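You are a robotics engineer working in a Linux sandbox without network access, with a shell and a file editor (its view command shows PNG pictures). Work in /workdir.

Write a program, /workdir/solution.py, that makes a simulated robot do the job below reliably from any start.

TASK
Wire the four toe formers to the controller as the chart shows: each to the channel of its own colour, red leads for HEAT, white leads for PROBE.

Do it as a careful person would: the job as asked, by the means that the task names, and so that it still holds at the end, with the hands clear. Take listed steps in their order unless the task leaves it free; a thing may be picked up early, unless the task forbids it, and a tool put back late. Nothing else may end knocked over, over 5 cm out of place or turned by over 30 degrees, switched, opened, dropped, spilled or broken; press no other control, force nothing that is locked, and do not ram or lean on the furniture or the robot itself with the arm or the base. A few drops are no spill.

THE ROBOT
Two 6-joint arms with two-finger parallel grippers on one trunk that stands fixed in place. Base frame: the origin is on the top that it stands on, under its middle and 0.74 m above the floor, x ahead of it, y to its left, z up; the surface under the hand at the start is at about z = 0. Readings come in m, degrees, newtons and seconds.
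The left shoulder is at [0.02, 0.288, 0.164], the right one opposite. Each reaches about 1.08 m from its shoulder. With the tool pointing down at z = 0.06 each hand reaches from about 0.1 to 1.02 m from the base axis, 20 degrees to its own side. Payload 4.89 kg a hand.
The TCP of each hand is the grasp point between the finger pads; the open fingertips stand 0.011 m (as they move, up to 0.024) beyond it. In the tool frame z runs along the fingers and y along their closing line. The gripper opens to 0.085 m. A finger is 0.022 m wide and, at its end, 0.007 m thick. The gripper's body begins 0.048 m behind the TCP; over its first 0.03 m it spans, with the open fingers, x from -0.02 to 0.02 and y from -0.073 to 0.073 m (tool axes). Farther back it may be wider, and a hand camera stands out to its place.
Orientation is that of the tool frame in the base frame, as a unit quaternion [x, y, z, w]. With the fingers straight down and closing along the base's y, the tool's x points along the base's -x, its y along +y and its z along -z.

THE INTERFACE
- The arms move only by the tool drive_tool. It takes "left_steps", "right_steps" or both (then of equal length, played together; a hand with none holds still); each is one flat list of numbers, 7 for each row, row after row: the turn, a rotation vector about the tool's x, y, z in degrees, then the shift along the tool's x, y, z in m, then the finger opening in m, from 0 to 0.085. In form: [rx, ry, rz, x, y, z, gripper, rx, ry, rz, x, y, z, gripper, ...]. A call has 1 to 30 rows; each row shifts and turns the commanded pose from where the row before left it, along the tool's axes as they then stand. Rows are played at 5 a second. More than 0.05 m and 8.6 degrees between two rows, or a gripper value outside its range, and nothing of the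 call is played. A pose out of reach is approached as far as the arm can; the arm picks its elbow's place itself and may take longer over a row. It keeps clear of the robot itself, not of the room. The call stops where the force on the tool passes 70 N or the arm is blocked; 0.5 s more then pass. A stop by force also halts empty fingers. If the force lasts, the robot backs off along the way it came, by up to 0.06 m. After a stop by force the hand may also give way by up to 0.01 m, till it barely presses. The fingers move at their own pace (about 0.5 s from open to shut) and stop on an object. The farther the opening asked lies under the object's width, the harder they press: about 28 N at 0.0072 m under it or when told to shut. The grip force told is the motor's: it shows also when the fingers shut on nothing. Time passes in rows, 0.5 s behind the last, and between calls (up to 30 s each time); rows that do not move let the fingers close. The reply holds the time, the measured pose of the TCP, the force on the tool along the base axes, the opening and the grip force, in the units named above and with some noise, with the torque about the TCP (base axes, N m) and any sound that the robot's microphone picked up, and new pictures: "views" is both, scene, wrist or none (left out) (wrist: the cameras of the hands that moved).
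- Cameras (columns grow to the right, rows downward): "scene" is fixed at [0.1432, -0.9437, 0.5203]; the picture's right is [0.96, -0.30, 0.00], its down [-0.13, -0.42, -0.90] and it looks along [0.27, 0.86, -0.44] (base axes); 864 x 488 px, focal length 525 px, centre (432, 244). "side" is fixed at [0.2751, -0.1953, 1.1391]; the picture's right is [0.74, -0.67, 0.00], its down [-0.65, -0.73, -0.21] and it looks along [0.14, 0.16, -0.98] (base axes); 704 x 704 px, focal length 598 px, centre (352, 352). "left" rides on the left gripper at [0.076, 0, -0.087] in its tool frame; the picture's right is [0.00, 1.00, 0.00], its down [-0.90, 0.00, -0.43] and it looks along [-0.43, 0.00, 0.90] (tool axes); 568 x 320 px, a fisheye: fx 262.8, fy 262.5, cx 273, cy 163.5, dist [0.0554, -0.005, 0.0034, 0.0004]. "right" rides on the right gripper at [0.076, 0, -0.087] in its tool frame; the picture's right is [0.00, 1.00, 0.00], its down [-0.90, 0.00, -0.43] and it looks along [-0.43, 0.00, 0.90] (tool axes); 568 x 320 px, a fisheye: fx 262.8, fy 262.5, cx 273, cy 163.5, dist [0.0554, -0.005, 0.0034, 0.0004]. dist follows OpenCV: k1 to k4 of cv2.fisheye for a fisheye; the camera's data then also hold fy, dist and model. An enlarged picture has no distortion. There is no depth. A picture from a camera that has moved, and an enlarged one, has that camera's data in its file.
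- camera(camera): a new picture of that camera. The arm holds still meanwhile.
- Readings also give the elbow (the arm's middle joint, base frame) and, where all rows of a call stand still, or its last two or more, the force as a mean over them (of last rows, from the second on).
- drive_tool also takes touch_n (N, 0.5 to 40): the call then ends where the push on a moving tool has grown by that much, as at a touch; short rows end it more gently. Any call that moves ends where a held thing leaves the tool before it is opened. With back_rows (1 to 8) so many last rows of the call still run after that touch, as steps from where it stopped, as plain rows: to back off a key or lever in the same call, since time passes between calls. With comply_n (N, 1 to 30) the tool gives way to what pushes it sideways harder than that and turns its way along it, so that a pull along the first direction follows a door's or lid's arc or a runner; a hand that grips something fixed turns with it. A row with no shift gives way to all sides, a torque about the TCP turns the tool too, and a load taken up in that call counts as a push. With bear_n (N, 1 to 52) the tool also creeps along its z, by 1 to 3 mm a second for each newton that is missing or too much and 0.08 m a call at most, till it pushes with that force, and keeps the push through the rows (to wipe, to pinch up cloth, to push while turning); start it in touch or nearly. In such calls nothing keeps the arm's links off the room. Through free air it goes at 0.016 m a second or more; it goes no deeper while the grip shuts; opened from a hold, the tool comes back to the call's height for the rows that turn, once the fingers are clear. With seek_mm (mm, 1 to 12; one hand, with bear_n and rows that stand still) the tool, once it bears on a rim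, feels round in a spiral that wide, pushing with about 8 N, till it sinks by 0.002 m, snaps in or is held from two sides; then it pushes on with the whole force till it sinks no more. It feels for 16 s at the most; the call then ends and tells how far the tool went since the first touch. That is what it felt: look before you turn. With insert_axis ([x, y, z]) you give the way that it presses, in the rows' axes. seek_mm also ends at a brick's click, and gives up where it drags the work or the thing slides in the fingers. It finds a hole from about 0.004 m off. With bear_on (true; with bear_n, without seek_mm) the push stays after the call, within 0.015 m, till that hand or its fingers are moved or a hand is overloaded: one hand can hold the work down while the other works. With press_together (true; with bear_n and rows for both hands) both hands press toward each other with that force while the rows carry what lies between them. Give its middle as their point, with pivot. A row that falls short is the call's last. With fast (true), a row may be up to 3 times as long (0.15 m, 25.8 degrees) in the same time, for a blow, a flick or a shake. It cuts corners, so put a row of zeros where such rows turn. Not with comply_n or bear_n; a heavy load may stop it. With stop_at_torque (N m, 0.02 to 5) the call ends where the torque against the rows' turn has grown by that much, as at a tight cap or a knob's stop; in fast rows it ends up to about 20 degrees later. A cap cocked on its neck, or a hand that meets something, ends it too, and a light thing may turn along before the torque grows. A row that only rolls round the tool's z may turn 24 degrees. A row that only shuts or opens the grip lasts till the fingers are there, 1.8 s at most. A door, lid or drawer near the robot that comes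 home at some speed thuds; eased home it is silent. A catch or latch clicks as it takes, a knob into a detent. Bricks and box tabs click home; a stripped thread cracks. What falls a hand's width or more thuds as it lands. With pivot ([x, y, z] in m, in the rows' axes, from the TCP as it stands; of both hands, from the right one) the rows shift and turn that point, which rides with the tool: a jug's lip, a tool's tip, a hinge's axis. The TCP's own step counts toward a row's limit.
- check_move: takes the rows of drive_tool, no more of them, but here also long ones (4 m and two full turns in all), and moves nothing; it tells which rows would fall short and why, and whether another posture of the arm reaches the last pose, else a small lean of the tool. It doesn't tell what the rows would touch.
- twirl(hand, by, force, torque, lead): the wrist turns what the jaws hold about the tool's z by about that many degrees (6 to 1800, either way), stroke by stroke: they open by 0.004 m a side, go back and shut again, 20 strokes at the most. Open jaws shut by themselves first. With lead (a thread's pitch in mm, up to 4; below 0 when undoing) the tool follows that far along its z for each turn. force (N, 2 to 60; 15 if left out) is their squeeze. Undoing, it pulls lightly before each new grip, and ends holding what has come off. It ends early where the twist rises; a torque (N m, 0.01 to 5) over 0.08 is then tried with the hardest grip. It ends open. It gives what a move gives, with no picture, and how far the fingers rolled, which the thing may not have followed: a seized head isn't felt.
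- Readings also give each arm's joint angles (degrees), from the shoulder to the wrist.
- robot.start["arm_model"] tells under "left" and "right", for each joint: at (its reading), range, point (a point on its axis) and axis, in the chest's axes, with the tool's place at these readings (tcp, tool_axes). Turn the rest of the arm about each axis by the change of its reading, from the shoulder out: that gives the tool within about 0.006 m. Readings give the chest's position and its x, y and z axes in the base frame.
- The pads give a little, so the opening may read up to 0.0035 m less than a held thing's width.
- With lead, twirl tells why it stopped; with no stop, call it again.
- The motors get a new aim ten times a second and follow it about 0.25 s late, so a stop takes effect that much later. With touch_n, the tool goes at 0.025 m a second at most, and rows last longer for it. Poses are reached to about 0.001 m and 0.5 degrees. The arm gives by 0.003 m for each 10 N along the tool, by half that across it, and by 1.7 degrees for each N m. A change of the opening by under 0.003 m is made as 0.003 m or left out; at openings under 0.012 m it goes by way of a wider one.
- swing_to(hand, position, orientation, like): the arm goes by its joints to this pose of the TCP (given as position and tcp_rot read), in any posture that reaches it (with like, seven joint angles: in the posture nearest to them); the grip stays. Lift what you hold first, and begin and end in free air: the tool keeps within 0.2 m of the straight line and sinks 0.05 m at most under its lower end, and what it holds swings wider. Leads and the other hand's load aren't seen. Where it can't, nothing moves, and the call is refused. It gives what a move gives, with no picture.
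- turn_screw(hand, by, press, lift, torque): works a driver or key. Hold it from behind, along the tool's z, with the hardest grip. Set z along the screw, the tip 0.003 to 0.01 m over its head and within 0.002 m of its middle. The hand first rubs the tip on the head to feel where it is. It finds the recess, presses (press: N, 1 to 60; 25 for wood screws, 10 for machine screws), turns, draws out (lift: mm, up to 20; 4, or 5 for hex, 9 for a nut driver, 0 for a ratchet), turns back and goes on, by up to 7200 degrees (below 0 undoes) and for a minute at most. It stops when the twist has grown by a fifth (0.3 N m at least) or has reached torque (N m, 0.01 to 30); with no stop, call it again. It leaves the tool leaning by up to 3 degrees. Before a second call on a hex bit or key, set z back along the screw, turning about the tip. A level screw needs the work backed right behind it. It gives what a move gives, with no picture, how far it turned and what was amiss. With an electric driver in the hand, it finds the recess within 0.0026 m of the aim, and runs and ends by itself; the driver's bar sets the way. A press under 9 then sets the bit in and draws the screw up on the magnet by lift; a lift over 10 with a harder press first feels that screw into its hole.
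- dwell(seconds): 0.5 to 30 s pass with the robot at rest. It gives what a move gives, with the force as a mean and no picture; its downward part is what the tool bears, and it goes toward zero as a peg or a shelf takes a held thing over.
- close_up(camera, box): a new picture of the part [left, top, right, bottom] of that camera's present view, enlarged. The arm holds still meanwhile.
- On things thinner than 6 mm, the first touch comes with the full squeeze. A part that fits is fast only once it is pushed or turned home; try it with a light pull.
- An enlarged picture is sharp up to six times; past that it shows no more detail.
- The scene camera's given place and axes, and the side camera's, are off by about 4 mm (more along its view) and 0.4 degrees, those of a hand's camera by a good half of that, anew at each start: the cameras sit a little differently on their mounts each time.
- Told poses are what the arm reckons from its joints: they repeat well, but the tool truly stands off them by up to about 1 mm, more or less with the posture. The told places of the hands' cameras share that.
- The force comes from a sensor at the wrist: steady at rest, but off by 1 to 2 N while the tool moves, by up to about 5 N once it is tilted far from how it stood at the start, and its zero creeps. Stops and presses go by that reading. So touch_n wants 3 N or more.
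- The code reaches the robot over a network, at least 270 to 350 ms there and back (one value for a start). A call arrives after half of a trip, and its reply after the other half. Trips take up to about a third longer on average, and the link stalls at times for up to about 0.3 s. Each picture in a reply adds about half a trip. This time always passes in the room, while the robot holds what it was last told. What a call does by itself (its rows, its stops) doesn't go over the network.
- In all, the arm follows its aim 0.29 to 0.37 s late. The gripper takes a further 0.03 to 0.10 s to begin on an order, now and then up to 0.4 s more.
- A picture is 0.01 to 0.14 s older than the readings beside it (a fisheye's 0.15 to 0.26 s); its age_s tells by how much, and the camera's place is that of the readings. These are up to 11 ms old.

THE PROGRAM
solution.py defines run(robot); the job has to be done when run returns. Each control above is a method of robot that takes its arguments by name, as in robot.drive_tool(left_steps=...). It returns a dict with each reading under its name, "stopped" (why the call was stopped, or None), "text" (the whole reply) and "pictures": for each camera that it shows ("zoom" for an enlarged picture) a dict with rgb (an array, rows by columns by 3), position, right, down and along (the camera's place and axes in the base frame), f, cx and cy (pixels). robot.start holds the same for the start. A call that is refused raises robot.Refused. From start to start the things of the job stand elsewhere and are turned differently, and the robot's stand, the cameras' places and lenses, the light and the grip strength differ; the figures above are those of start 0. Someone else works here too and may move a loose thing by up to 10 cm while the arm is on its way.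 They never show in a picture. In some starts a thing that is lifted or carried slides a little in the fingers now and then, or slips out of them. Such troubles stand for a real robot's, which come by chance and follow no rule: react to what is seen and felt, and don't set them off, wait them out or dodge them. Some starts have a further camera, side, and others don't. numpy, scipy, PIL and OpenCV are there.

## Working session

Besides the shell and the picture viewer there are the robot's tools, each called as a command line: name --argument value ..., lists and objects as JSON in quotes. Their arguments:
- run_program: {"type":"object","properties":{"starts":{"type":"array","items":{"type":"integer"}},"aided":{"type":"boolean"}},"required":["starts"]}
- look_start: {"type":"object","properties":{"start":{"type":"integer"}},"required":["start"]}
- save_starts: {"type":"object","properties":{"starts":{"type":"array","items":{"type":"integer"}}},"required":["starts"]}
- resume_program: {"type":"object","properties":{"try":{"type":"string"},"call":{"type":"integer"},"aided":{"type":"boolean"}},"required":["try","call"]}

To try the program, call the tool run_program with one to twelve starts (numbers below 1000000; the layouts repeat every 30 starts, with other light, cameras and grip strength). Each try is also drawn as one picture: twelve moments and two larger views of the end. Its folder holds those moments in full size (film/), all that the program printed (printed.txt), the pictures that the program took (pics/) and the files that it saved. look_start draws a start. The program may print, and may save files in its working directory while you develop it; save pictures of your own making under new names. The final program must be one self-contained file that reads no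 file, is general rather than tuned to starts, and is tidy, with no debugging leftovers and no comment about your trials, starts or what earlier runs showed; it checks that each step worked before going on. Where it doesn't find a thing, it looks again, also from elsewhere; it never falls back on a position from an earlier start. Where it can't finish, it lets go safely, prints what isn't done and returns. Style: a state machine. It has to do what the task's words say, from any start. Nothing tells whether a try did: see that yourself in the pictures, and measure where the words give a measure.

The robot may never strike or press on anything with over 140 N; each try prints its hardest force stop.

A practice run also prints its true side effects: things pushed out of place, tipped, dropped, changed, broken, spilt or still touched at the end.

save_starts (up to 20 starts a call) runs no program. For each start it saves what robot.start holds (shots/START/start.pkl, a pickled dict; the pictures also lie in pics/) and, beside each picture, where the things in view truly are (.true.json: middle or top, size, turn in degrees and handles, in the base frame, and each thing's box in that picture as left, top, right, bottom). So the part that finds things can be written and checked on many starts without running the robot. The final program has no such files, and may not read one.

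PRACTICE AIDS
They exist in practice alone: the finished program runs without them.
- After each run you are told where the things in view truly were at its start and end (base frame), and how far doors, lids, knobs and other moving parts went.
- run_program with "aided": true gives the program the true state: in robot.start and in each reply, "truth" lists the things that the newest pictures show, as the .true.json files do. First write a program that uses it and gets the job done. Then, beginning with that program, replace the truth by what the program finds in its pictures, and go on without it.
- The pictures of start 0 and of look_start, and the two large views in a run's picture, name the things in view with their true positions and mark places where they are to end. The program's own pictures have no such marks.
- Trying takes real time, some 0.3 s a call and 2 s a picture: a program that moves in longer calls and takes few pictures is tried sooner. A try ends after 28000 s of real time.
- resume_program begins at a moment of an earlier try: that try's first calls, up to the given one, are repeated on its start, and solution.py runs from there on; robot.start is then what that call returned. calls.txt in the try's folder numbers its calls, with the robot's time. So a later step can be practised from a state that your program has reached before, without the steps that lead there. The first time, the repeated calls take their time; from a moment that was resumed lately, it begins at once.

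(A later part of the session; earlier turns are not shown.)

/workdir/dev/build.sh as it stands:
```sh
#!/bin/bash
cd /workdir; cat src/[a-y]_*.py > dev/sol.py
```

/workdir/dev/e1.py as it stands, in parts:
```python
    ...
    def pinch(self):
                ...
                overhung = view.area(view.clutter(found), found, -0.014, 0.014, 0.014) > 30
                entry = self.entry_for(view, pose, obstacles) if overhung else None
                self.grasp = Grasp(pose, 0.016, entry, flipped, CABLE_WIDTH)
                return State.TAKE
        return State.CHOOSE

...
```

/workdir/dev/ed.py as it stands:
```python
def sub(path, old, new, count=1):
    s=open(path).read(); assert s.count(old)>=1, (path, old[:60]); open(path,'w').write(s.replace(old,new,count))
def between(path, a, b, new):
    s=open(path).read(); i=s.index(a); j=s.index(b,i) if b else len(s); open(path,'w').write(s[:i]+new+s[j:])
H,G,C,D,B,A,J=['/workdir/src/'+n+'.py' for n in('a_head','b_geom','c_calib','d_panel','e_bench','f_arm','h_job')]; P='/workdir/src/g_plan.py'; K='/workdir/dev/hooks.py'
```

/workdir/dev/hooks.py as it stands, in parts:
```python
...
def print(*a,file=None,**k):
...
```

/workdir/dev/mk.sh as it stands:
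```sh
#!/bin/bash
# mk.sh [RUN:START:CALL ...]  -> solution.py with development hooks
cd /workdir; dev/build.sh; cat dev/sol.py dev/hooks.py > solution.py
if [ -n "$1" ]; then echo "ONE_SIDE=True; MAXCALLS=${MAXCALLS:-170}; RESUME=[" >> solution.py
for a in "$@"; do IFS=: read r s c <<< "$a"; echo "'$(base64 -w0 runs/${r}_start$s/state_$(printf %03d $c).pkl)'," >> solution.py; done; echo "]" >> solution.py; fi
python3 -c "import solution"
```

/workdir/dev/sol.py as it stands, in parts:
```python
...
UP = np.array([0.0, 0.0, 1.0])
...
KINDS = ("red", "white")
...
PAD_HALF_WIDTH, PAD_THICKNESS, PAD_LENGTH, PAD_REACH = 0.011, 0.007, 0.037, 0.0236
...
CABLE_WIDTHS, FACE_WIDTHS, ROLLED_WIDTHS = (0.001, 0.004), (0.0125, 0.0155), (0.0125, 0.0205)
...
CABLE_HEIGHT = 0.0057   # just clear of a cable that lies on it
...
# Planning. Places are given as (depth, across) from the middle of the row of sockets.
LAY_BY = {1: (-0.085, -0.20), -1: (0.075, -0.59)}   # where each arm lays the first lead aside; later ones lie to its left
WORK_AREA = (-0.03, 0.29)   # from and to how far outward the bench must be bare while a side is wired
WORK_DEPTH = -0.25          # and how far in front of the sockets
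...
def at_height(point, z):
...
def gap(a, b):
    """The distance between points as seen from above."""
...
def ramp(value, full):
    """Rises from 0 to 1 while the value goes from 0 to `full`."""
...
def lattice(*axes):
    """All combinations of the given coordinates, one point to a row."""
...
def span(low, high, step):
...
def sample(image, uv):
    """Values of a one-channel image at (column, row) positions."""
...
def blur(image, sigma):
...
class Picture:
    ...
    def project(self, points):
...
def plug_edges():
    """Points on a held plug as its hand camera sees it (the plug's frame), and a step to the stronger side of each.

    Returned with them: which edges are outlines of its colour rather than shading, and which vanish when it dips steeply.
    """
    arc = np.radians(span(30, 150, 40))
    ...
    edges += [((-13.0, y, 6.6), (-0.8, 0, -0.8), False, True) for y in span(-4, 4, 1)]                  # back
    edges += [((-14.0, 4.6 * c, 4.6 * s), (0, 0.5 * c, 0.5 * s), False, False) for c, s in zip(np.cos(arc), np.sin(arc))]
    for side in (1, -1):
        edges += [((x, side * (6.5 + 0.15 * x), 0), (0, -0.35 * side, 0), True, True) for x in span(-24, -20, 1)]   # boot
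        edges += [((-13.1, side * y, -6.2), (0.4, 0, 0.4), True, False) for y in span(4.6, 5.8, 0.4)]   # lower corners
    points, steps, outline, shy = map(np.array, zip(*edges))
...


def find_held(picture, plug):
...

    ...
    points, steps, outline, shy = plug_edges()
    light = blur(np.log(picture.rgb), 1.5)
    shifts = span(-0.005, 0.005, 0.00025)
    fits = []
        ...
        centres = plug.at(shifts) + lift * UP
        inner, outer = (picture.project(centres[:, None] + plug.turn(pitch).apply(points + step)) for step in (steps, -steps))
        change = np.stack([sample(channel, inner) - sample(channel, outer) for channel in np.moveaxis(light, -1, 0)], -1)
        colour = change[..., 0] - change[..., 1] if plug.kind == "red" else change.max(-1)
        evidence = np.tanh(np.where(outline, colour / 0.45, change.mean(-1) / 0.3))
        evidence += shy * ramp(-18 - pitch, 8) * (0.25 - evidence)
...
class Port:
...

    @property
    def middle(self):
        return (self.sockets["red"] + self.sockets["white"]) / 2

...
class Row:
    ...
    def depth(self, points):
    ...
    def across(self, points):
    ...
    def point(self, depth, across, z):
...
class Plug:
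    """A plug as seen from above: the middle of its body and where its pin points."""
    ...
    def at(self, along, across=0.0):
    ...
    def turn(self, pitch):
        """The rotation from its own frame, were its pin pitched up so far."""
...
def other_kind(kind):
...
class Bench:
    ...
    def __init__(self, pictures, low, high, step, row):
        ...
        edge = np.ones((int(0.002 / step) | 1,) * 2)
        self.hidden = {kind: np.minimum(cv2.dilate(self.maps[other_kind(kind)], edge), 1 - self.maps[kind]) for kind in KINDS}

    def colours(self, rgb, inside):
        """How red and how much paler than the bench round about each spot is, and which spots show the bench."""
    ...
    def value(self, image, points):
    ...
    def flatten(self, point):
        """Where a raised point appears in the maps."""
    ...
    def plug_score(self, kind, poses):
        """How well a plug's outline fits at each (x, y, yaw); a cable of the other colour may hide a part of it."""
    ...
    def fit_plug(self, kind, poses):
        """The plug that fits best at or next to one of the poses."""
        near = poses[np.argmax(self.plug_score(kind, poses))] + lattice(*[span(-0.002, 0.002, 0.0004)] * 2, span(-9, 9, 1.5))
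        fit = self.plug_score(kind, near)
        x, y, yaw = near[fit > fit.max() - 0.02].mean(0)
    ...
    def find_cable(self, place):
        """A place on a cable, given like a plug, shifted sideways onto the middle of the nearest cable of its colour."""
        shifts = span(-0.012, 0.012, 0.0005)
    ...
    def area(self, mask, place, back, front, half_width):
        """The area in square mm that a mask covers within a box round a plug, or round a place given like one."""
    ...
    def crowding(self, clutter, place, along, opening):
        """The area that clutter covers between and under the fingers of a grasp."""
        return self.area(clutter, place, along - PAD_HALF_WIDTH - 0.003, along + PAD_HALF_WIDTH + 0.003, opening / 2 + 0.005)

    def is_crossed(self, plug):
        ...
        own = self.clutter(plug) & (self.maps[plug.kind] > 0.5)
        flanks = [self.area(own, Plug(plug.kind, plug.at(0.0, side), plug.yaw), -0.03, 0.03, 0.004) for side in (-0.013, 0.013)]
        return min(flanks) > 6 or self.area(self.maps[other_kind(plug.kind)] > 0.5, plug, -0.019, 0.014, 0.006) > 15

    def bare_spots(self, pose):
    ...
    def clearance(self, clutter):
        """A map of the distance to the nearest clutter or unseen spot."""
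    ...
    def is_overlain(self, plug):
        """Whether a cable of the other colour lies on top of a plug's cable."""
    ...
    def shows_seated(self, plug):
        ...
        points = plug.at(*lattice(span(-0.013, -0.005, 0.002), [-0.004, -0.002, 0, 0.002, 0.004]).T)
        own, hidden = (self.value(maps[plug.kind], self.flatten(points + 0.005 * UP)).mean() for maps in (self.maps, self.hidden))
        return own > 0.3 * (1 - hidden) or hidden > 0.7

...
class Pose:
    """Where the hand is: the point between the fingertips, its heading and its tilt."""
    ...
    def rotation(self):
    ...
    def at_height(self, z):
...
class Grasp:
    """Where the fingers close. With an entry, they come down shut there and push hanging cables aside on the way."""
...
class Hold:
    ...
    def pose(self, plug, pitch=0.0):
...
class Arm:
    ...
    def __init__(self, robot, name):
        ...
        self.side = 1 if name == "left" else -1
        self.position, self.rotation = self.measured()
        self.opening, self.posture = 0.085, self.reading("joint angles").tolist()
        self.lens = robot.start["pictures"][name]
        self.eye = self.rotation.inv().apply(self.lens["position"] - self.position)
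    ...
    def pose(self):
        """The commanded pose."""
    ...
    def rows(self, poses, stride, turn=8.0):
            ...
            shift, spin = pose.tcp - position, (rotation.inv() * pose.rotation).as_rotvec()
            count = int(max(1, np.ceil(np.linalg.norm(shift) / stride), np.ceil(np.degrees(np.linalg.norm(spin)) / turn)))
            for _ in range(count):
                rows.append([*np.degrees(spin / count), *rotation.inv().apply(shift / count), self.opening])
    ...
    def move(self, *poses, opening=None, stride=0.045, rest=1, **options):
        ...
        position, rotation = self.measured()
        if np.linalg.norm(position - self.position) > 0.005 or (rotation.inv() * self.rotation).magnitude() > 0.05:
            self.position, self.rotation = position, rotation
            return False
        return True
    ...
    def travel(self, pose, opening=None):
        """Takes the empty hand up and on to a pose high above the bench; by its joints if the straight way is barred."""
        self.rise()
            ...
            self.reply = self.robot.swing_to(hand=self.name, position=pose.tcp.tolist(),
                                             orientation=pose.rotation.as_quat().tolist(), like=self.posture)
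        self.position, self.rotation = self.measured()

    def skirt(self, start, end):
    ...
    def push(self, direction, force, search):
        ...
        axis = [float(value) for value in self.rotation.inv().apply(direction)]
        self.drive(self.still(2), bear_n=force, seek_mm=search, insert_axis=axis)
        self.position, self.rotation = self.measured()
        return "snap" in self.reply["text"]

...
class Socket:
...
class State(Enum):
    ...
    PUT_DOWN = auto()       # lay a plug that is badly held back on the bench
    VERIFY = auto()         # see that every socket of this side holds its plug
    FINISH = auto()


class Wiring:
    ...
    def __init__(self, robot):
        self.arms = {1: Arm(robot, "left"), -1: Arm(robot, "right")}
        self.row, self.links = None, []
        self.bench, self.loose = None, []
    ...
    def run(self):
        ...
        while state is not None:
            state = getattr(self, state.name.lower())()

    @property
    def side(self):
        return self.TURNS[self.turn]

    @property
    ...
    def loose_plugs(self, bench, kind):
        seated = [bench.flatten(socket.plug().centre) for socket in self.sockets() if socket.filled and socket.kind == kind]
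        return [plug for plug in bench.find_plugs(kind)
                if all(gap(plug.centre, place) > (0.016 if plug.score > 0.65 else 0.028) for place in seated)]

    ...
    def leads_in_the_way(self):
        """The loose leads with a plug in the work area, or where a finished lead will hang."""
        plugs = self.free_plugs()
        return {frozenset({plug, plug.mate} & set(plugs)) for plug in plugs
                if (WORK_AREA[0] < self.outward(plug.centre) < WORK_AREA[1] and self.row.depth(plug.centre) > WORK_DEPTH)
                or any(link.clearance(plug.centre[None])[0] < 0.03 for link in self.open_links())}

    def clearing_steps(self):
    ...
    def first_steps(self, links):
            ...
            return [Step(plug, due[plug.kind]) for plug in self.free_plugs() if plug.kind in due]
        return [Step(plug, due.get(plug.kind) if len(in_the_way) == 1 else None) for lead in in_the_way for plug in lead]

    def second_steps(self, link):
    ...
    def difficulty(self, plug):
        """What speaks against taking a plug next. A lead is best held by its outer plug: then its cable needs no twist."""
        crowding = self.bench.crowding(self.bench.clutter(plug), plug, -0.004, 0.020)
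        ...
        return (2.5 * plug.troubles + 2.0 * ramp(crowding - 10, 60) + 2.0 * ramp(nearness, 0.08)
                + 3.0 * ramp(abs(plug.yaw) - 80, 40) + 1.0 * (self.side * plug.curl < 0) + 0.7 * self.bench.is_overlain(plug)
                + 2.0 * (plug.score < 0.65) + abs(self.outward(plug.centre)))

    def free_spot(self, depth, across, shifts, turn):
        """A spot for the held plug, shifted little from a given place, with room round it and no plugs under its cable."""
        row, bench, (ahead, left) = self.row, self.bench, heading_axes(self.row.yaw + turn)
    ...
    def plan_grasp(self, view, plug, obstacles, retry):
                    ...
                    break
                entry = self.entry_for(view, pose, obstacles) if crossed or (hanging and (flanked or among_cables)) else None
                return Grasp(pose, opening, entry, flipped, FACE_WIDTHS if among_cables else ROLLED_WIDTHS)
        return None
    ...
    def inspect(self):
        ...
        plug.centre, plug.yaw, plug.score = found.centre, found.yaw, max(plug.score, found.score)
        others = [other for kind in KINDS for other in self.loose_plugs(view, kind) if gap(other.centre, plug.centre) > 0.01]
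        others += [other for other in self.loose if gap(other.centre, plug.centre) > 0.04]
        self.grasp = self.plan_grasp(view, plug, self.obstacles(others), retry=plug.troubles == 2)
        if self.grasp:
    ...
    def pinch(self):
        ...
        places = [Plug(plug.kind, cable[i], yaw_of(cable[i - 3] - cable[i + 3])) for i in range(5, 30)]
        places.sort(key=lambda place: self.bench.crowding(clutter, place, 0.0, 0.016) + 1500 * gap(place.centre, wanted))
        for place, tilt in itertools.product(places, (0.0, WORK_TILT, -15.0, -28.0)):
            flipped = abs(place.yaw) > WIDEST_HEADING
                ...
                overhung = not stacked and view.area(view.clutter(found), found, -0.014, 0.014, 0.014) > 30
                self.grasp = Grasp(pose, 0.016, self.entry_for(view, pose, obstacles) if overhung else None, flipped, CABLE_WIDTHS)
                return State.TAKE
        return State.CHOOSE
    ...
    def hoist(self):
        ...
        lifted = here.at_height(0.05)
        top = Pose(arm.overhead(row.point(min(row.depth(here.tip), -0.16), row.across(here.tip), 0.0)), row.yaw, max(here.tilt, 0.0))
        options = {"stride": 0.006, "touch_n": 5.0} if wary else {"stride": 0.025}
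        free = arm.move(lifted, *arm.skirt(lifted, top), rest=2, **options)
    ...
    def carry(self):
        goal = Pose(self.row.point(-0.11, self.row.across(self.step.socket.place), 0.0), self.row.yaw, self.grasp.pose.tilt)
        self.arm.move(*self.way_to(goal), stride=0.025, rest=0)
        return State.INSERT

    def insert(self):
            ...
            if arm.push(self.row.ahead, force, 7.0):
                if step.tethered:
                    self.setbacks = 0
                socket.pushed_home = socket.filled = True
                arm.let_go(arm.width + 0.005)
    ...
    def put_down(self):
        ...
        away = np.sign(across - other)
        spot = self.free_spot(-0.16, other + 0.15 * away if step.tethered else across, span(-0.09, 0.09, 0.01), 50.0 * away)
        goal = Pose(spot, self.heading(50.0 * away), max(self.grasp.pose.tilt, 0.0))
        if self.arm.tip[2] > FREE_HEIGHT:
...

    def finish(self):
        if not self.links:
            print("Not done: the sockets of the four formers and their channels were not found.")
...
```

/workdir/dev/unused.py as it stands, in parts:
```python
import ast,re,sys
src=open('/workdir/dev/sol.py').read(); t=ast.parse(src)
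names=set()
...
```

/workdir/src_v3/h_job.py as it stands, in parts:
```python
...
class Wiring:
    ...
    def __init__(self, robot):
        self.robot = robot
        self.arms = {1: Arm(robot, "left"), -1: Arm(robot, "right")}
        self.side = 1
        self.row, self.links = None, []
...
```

```bash
cd /workdir; cat > dev/e5.py <<'E'
import sys; sys.path.insert(0,'/workdir/dev')
from ed import *
# ---- giving up on a refusal, bounded re-insertions
sub(J,'''    VERIFY = auto()         # see that every socket of this side holds its plug
''','''    VERIFY = auto()         # see that every socket of this side holds its plug
    GIVE_UP = auto()        # the robot refused a call
''')
sub(J,'''        self.arms = {1: Arm(robot, "left"), -1: Arm(robot, "right")}
''','''        self.robot = robot
        self.arms = {1: Arm(robot, "left"), -1: Arm(robot, "right")}
''')
sub(J,'''            state = getattr(self, state.name.lower())()
''','''            try:
                state = getattr(self, state.name.lower())()
            except self.robot.Refused as refusal:
                print(f"The robot refused a call: {refusal}")
                state = State.FINISH if state is State.GIVE_UP else State.GIVE_UP
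''')
sub(J,'''    def finish(self):
''','''    def give_up(self):
        """Sets down what is held, feeling the way, and takes both hands clear."""
        for arm in self.arms.values():
            arm.adopt()
            if arm.opening == 0.0:
                arm.move(arm.pose.at_height(CABLE_HEIGHT), stride=0.005, touch_n=3.0)
                arm.let_go(arm.width + 0.006, warily=True)
            self.park(arm)
        return State.FINISH

    def finish(self):
''')
sub(J,'''                if step.tethered:
                    self.setbacks = 0
''','''                if socket.pushed_home:
                    self.setback(f"of {step.link.name} had come out and was put back")
                elif step.tethered:
                    self.setbacks = 0
''')
sub(A,'''    @property
    def tip(self):
''','''    def adopt(self):
        """Takes the pose that was reached for the commanded one."""
        self.position, self.rotation = self.measured()

    @property
    def tip(self):
''')
sub(A,'''                self.position, self.rotation = self.measured()
                return False
''','''                self.adopt()
                return False
''')
sub(A,'''        if np.linalg.norm(position - self.position) > 0.005 or (rotation.inv() * self.rotation).magnitude() > 0.05:
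            self.position, self.rotation = position, rotation
''','''        if np.linalg.norm(position - self.position) > 0.005 or (rotation.inv() * self.rotation).magnitude() > 0.05:
            self.adopt()
''')
sub(A,'''like=self.posture)
        self.position, self.rotation = self.measured()
''','''like=self.posture)
        self.adopt()
''')
sub(A,'''insert_axis=axis)
        self.position, self.rotation = self.measured()
''','''insert_axis=axis)
        self.adopt()
''')
# ---- line lengths
sub(H,'''LAY_BY = {1: (-0.085, -0.20), -1: (0.075, -0.59)}   # where each arm lays the first lead aside; later ones lie to its left''',
 '''LAY_BY = {1: (-0.085, -0.20), -1: (0.075, -0.59)}   # where each arm lays a lead aside; later ones go to its left''')
sub(C,'''    """Points on a held plug as its hand camera sees it (the plug's frame), and a step to the stronger side of each.

    Returned with them: which edges are outlines of its colour rather than shading, and which vanish when it dips steeply.
''','''    """Points on a held plug as its hand camera sees it (the plug's frame), and a step to the stronger side of each.

    Returned with them: which edges are outlines of its colour rather than shading, and which vanish in a steep dip.
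''')
sub(C,'''    edges += [((-14.0, 4.6 * c, 4.6 * s), (0, 0.5 * c, 0.5 * s), False, False) for c, s in zip(np.cos(arc), np.sin(arc))]
''','''    edges += [((-14.0, 4.6 * c, 4.6 * s), (0, 0.5 * c, 0.5 * s), False, False)                          # boot's root
              for c, s in zip(np.cos(arc), np.sin(arc))]
''')
sub(C,'''        edges += [((x, side * (6.5 + 0.15 * x), 0), (0, -0.35 * side, 0), True, True) for x in span(-24, -20, 1)]   # boot
''','''        edges += [((x, side * (6.5 + 0.15 * x), 0), (0, -0.35 * side, 0), True, True)                   # boot's flanks
                  for x in span(-24, -20, 1)]
''')
sub(C,'''        inner, outer = (picture.project(centres[:, None] + plug.turn(pitch).apply(points + step)) for step in (steps, -steps))
        change = np.stack([sample(channel, inner) - sample(channel, outer) for channel in np.moveaxis(light, -1, 0)], -1)
''','''        inner, outer = (picture.project(centres[:, None] + plug.turn(pitch).apply(points + step))
                        for step in (steps, -steps))
        change = np.stack([sample(channel, inner) - sample(channel, outer) for channel in channels], -1)
''')
sub(C,'''    light = blur(np.log(picture.rgb), 1.5)
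    shifts''','''    channels = np.moveaxis(blur(np.log(picture.rgb), 1.5), -1, 0)
    shifts''')
sub(B,'''        self.hidden = {kind: np.minimum(cv2.dilate(self.maps[other_kind(kind)], edge), 1 - self.maps[kind]) for kind in KINDS}
''','''        self.hidden = {kind: np.minimum(cv2.dilate(self.maps[other_kind(kind)], edge), 1 - self.maps[kind])
                       for kind in KINDS}
''')
sub(B,'''        near = poses[np.argmax(self.plug_score(kind, poses))] + lattice(*[span(-0.002, 0.002, 0.0004)] * 2, span(-9, 9, 1.5))
''','''        best = poses[np.argmax(self.plug_score(kind, poses))]
        near = best + lattice(*[span(-0.002, 0.002, 0.0004)] * 2, span(-9, 9, 1.5))
''')
sub(B,'''"""A place on a cable, given like a plug, shifted sideways onto the middle of the nearest cable of its colour."""''',
      '''"""A place, given like a plug, shifted sideways onto the middle of the nearest cable of its colour."""''')
sub(B,'''        return self.area(clutter, place, along - PAD_HALF_WIDTH - 0.003, along + PAD_HALF_WIDTH + 0.003, opening / 2 + 0.005)
''','''        reach = PAD_HALF_WIDTH + 0.003
        return self.area(clutter, place, along - reach, along + reach, opening / 2 + 0.005)
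''')
sub(B,'''        flanks = [self.area(own, Plug(plug.kind, plug.at(0.0, side), plug.yaw), -0.03, 0.03, 0.004) for side in (-0.013, 0.013)]
''','''        flanks = [self.area(own, Plug(plug.kind, plug.at(0.0, side), plug.yaw), -0.03, 0.03, 0.004)
                  for side in (-0.013, 0.013)]
''')
sub(B,'''        own, hidden = (self.value(maps[plug.kind], self.flatten(points + 0.005 * UP)).mean() for maps in (self.maps, self.hidden))
''','''        spots = self.flatten(points + 0.005 * UP)
        own, hidden = (self.value(maps[plug.kind], spots).mean() for maps in (self.maps, self.hidden))
''')
sub(A,'''            count = int(max(1, np.ceil(np.linalg.norm(shift) / stride), np.ceil(np.degrees(np.linalg.norm(spin)) / turn)))
''','''            count = int(np.ceil(max(1, np.linalg.norm(shift) / stride, np.degrees(np.linalg.norm(spin)) / turn)))
''')
sub(A,'''"""Takes the empty hand up and on to a pose high above the bench; by its joints if the straight way is barred."""''',
      '''"""Takes the empty hand up and on to a pose high above the bench; by its joints if no straight way does."""''')
sub(J,'''        seated = [bench.flatten(socket.plug().centre) for socket in self.sockets() if socket.filled and socket.kind == kind]
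''','''        seated = [bench.flatten(socket.plug().centre) for socket in self.sockets()
                  if socket.filled and socket.kind == kind]
''')
sub(J,'''        plugs = self.free_plugs()
        return {frozenset({plug, plug.mate} & set(plugs)) for plug in plugs
                if (WORK_AREA[0] < self.outward(plug.centre) < WORK_AREA[1] and self.row.depth(plug.centre) > WORK_DEPTH)
                or any(link.clearance(plug.centre[None])[0] < 0.03 for link in self.open_links())}
''','''        def in_the_way(place):
            return ((WORK_AREA[0] < self.outward(place) < WORK_AREA[1] and self.row.depth(place) > WORK_DEPTH)
                    or any(link.clearance(place[None])[0] < 0.03 for link in self.open_links()))

        plugs = self.free_plugs()
        return {frozenset({plug, plug.mate} & set(plugs)) for plug in plugs if in_the_way(plug.centre)}
''')
sub(J,'''        return [Step(plug, due.get(plug.kind) if len(in_the_way) == 1 else None) for lead in in_the_way for plug in lead]
''','''        last = len(in_the_way) == 1
        return [Step(plug, due.get(plug.kind) if last else None) for lead in in_the_way for plug in lead]
''')
sub(J,'''"""What speaks against taking a plug next. A lead is best held by its outer plug: then its cable needs no twist."""''',
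      '''"""What speaks against taking a plug next. Held by its outer plug, a lead needs no twist in its cable."""''')
sub(J,'''                + 3.0 * ramp(abs(plug.yaw) - 80, 40) + 1.0 * (self.side * plug.curl < 0) + 0.7 * self.bench.is_overlain(plug)
                + 2.0 * (plug.score < 0.65) + abs(self.outward(plug.centre)))
''','''                + 3.0 * ramp(abs(plug.yaw) - 80, 40) + 1.0 * (self.side * plug.curl < 0)
                + 0.7 * self.bench.is_overlain(plug) + 2.0 * (plug.score < 0.65) + abs(self.outward(plug.centre)))
''')
sub(J,'''"""A spot for the held plug, shifted little from a given place, with room round it and no plugs under its cable."""''',
      '''"""A spot for the held plug near a given place, with room round it and no plugs under its cable."""''')
sub(J,'''                entry = self.entry_for(view, pose, obstacles) if crossed or (hanging and (flanked or among_cables)) else None
''','''                sliding = crossed or (hanging and (flanked or among_cables))
                entry = self.entry_for(view, pose, obstacles) if sliding else None
''')
sub(J,'''        others = [other for kind in KINDS for other in self.loose_plugs(view, kind) if gap(other.centre, plug.centre) > 0.01]
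''','''        others = [other for kind in KINDS for other in self.loose_plugs(view, kind)
                  if gap(other.centre, plug.centre) > 0.01]
''')
sub(J,'''        places.sort(key=lambda place: self.bench.crowding(clutter, place, 0.0, 0.016) + 1500 * gap(place.centre, wanted))
''','''        places.sort(key=lambda at: self.bench.crowding(clutter, at, 0.0, 0.016) + 1500 * gap(at.centre, wanted))
''')
sub(J,'''                self.grasp = Grasp(pose, 0.016, self.entry_for(view, pose, obstacles) if overhung else None, flipped, CABLE_WIDTHS)
''','''                entry = self.entry_for(view, pose, obstacles) if overhung else None
                self.grasp = Grasp(pose, 0.016, entry, flipped, CABLE_WIDTHS)
''')
sub(J,'''        top = Pose(arm.overhead(row.point(min(row.depth(here.tip), -0.16), row.across(here.tip), 0.0)), row.yaw, max(here.tilt, 0.0))
''','''        clear = row.point(min(row.depth(here.tip), -0.16), row.across(here.tip), 0.0)
        top = Pose(arm.overhead(clear), row.yaw, max(here.tilt, 0.0))
''')
sub(J,'''        goal = Pose(self.row.point(-0.11, self.row.across(self.step.socket.place), 0.0), self.row.yaw, self.grasp.pose.tilt)
        self.arm.move(*self.way_to(goal), stride=0.025, rest=0)
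''','''        spot = self.row.point(-0.11, self.row.across(self.step.socket.place), 0.0)
        self.arm.move(*self.way_to(Pose(spot, self.row.yaw, self.grasp.pose.tilt)), stride=0.025, rest=0)
''')
sub(J,'''        spot = self.free_spot(-0.16, other + 0.15 * away if step.tethered else across, span(-0.09, 0.09, 0.01), 50.0 * away)
''','''        wanted = other + 0.15 * away if step.tethered else across
        spot = self.free_spot(-0.16, wanted, span(-0.09, 0.09, 0.01), 50.0 * away)
''')
E
python3 dev/e5.py; dev/build.sh; python3 dev/unused.py; awk 'length>120{print FILENAME": "FNR": "length}' src/*.py; python3 -m pyflakes dev/sol.py 2>&1 | head; diff <(cat src_v4c/[a-y]_*.py) dev/sol.py | grep -c '^[<>]'
```

```text
once: []
undefined: ['refusal']
consts once: []
long lines: 0 lines 1499
python3.13: No module named pyflakes
115
```

```bash
cd /workdir; grep -E "^(SURVEY|BRING|LAY_ASIDE)" runs/034_start39/log.txt | head -6
```

```text
SURVEY #14 t36
LAY_ASIDE #24 t56
SURVEY #30 t74
LAY_ASIDE #41 t96
SURVEY #47 t114
LAY_ASIDE #58 t136
```

```bash
cd /workdir; dev/mk.sh 034:39:14; cat >> solution.py <<'E'
_real_run=Wiring.run
def _lay(self):
    self.arm.drive([[0,0,0,0.2,0,0,0.0]])
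Wiring.lay_aside=_lay
def run(robot):
    P=Proxy(robot)
    d=pickle.loads(base64.b64decode(RESUME[0]))
    P.start={**d['start'],**{k:v for k,v in robot.start.items() if k not in('pictures','arm_model')}}
    W=Wiring(P)
    for s in (1,-1): W.arms[s].__dict__.update(d['arms'][s])
    W.row=Row.__new__(Row); W.row.__dict__.update(d['row'])
    W.links=[Link(**{**l,'sockets':[Socket(**x) for x in l['sockets']]}) for l in d['links']]
    W.calibrate=lambda: State.SURVEY
    W.run()
E
python3 -c "import solution"
```

```text
(no output)
```

resume_program --try "runs/034_start39" --call 14

```text
start 39: the program ran to its end; ended at 94 s after 19 calls; force stops 0; side effects: none; picture: runs/035_start39/film.png
truly, at the start (base frame, m): red heater lead middle [0.239, 0.256, 0.003]; red heater plug middle [0.35, 0.275, 0.007], turned -84.0 degrees; red heater plug middle [0.333, 0.235, 0.007], turned -87.0 degrees; white probe lead middle [0.285, -0.313, 0.003]; white probe plug middle [0.392, -0.291, 0.007], turned -92.0 degrees; white probe plug middle [0.39, -0.339, 0.007], turned -92.0 degrees; red heater lead middle [0.269, 0.068, 0.003]; red heater plug middle [0.373, 0.082, 0.007], turned -93.0 degrees; red heater plug middle [0.372, 0.042, 0.007], turned -94.0 degrees; white probe lead middle [0.317, -0.138, 0.003]; white probe plug middle [0.421, -0.108, 0.007], turned -87.0 degrees; white probe plug middle [0.423, -0.156, 0.007], turned -87.0 degrees; red heater lead middle [0.382, -0.521, 0.003]; red heater plug middle [0.465, -0.454, 0.007], turned -64.0 degrees; red heater plug middle [0.486, -0.497, 0.007], turned -64.0 degrees; white probe lead middle [0.291, 0.173, 0.003]
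truly, at the end (base frame, m): red heater lead middle [0.239, 0.256, 0.003]; red heater plug middle [0.35, 0.275, 0.007], turned -84.0 degrees; red heater plug middle [0.333, 0.235, 0.007], turned -87.0 degrees; white probe lead middle [0.285, -0.313, 0.003]; white probe plug middle [0.392, -0.291, 0.007], turned -92.0 degrees; white probe plug middle [0.39, -0.339, 0.007], turned -92.0 degrees; red heater lead middle [0.269, 0.068, 0.003]; red heater plug middle [0.373, 0.082, 0.007], turned -93.0 degrees; red heater plug middle [0.372, 0.042, 0.007], turned -94.0 degrees; white probe lead middle [0.205, -0.162, 0.003]; white probe plug middle [0.293, -0.103, 0.007], turned -74.0 degrees; white probe plug middle [0.317, -0.157, 0.008], turned -74.0 degrees; red heater lead middle [0.382, -0.521, 0.003]; red heater plug middle [0.465, -0.454, 0.007], turned -64.0 degrees; red heater plug middle [0.486, -0.497, 0.007], turned -64.0 degrees; white probe lead middle [0.291, 0.173, 0.003]
```

```bash
cd /workdir; cat runs/035_start39/log.txt | cut -c1-150; cat runs/035_start39/printed.txt
```

```text
   #1 r n11  tip[ 370.3 -360.2  396.1] F[ 0.4 -0.2  0.4] w84.8 
   #4 r n9  tip[ 497.  -147.1  227.7] F[ 0.1 -0.3  0. ] w26.4 
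   #7 r n7  tip[ 417.5 -156.9   24.4] F[ 0.1  0.1 -0.5] w26.4 
   #8 r n7 touch tip[ 417.8 -156.8    5.4] F[ 0.3 -0.1 -0.6] w26.4 
   #9 r n2  tip[ 417.8 -156.7    5.6] F[ 0.5  0.3 -0.1] w14.0 
   #10 r n24  tip[ 309.3 -157.6  440.8] F[ 0.2 -0.1 -1.5] w14.0 
!! The robot refused a call: row 1 steps farther than a row can; nothing moved
   #12 l n3  tip[550.8 500.  550.2] F[-0.1 -0.8 -0.4] w85.3 
   #13 r n30 touch tip[ 310.4 -157.6  293.4] F[-0.1 -0.1 -0.7] w14.0 
   #14 r n30 touch tip[ 311.3 -157.4  146.7] F[ 0.2 -0.3 -0.7] w14.0 
   #15 r n29 touch tip[ 311.8 -157.1    9.7] F[-0.2 -0.1 -0.7] w14.0 
   #16 r n2  tip[ 311.8 -157.1    9.7] F[-0.1 -0.1 -0.5] w20.0 
   #17 r n2  tip[ 311.8 -157.2   39.7] F[ 0.3  0.1 -1.2] w20.0 
   #18 r n30 touch tip[ 311.3 -157.3  214. ] F[ 0.2  0.  -1.6] w20.0 
   #19 r n17  tip[ 552.9 -659.7  553. ] F[-0.2  0.1  0.1] w20.0 
!! Not done: green PROBE
!! Not done: green HEAT
!! Not done: blue HEAT
!! Not done: blue PROBE
!! Not done: purple HEAT
!! Not done: purple PROBE
!! Not done: yellow PROBE
!! Not done: yellow HEAT
```

```bash
cd /workdir; dev/build.sh; cp dev/sol.py solution.py; python3 -c "import solution"; grep -nE "open\(|pickle|imwrite|truth|CHAOS|import " solution.py; grep -nE "#.*(start|run |trial|tried|seen|earlier)" solution.py; md5sum solution.py
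```

```text
7:import itertools
8:from contextlib import suppress
9:from dataclasses import astuple, dataclass
10:from enum import Enum, auto
11:from functools import cached_property
13:import cv2
14:import numpy as np
15:from scipy.ndimage import map_coordinates
16:from scipy.spatial.transform import Rotation
349:    cable: np.ndarray = None    # its cable's run from the tail on, where that has been traced
911:    filled: bool = False        # pushed home, and not seen empty since
1026:        self.tried = []         # the plugs that were tried in vain since one was last taken
13d29346f88fef3e2d2632d0a99f0e0b  solution.py
```

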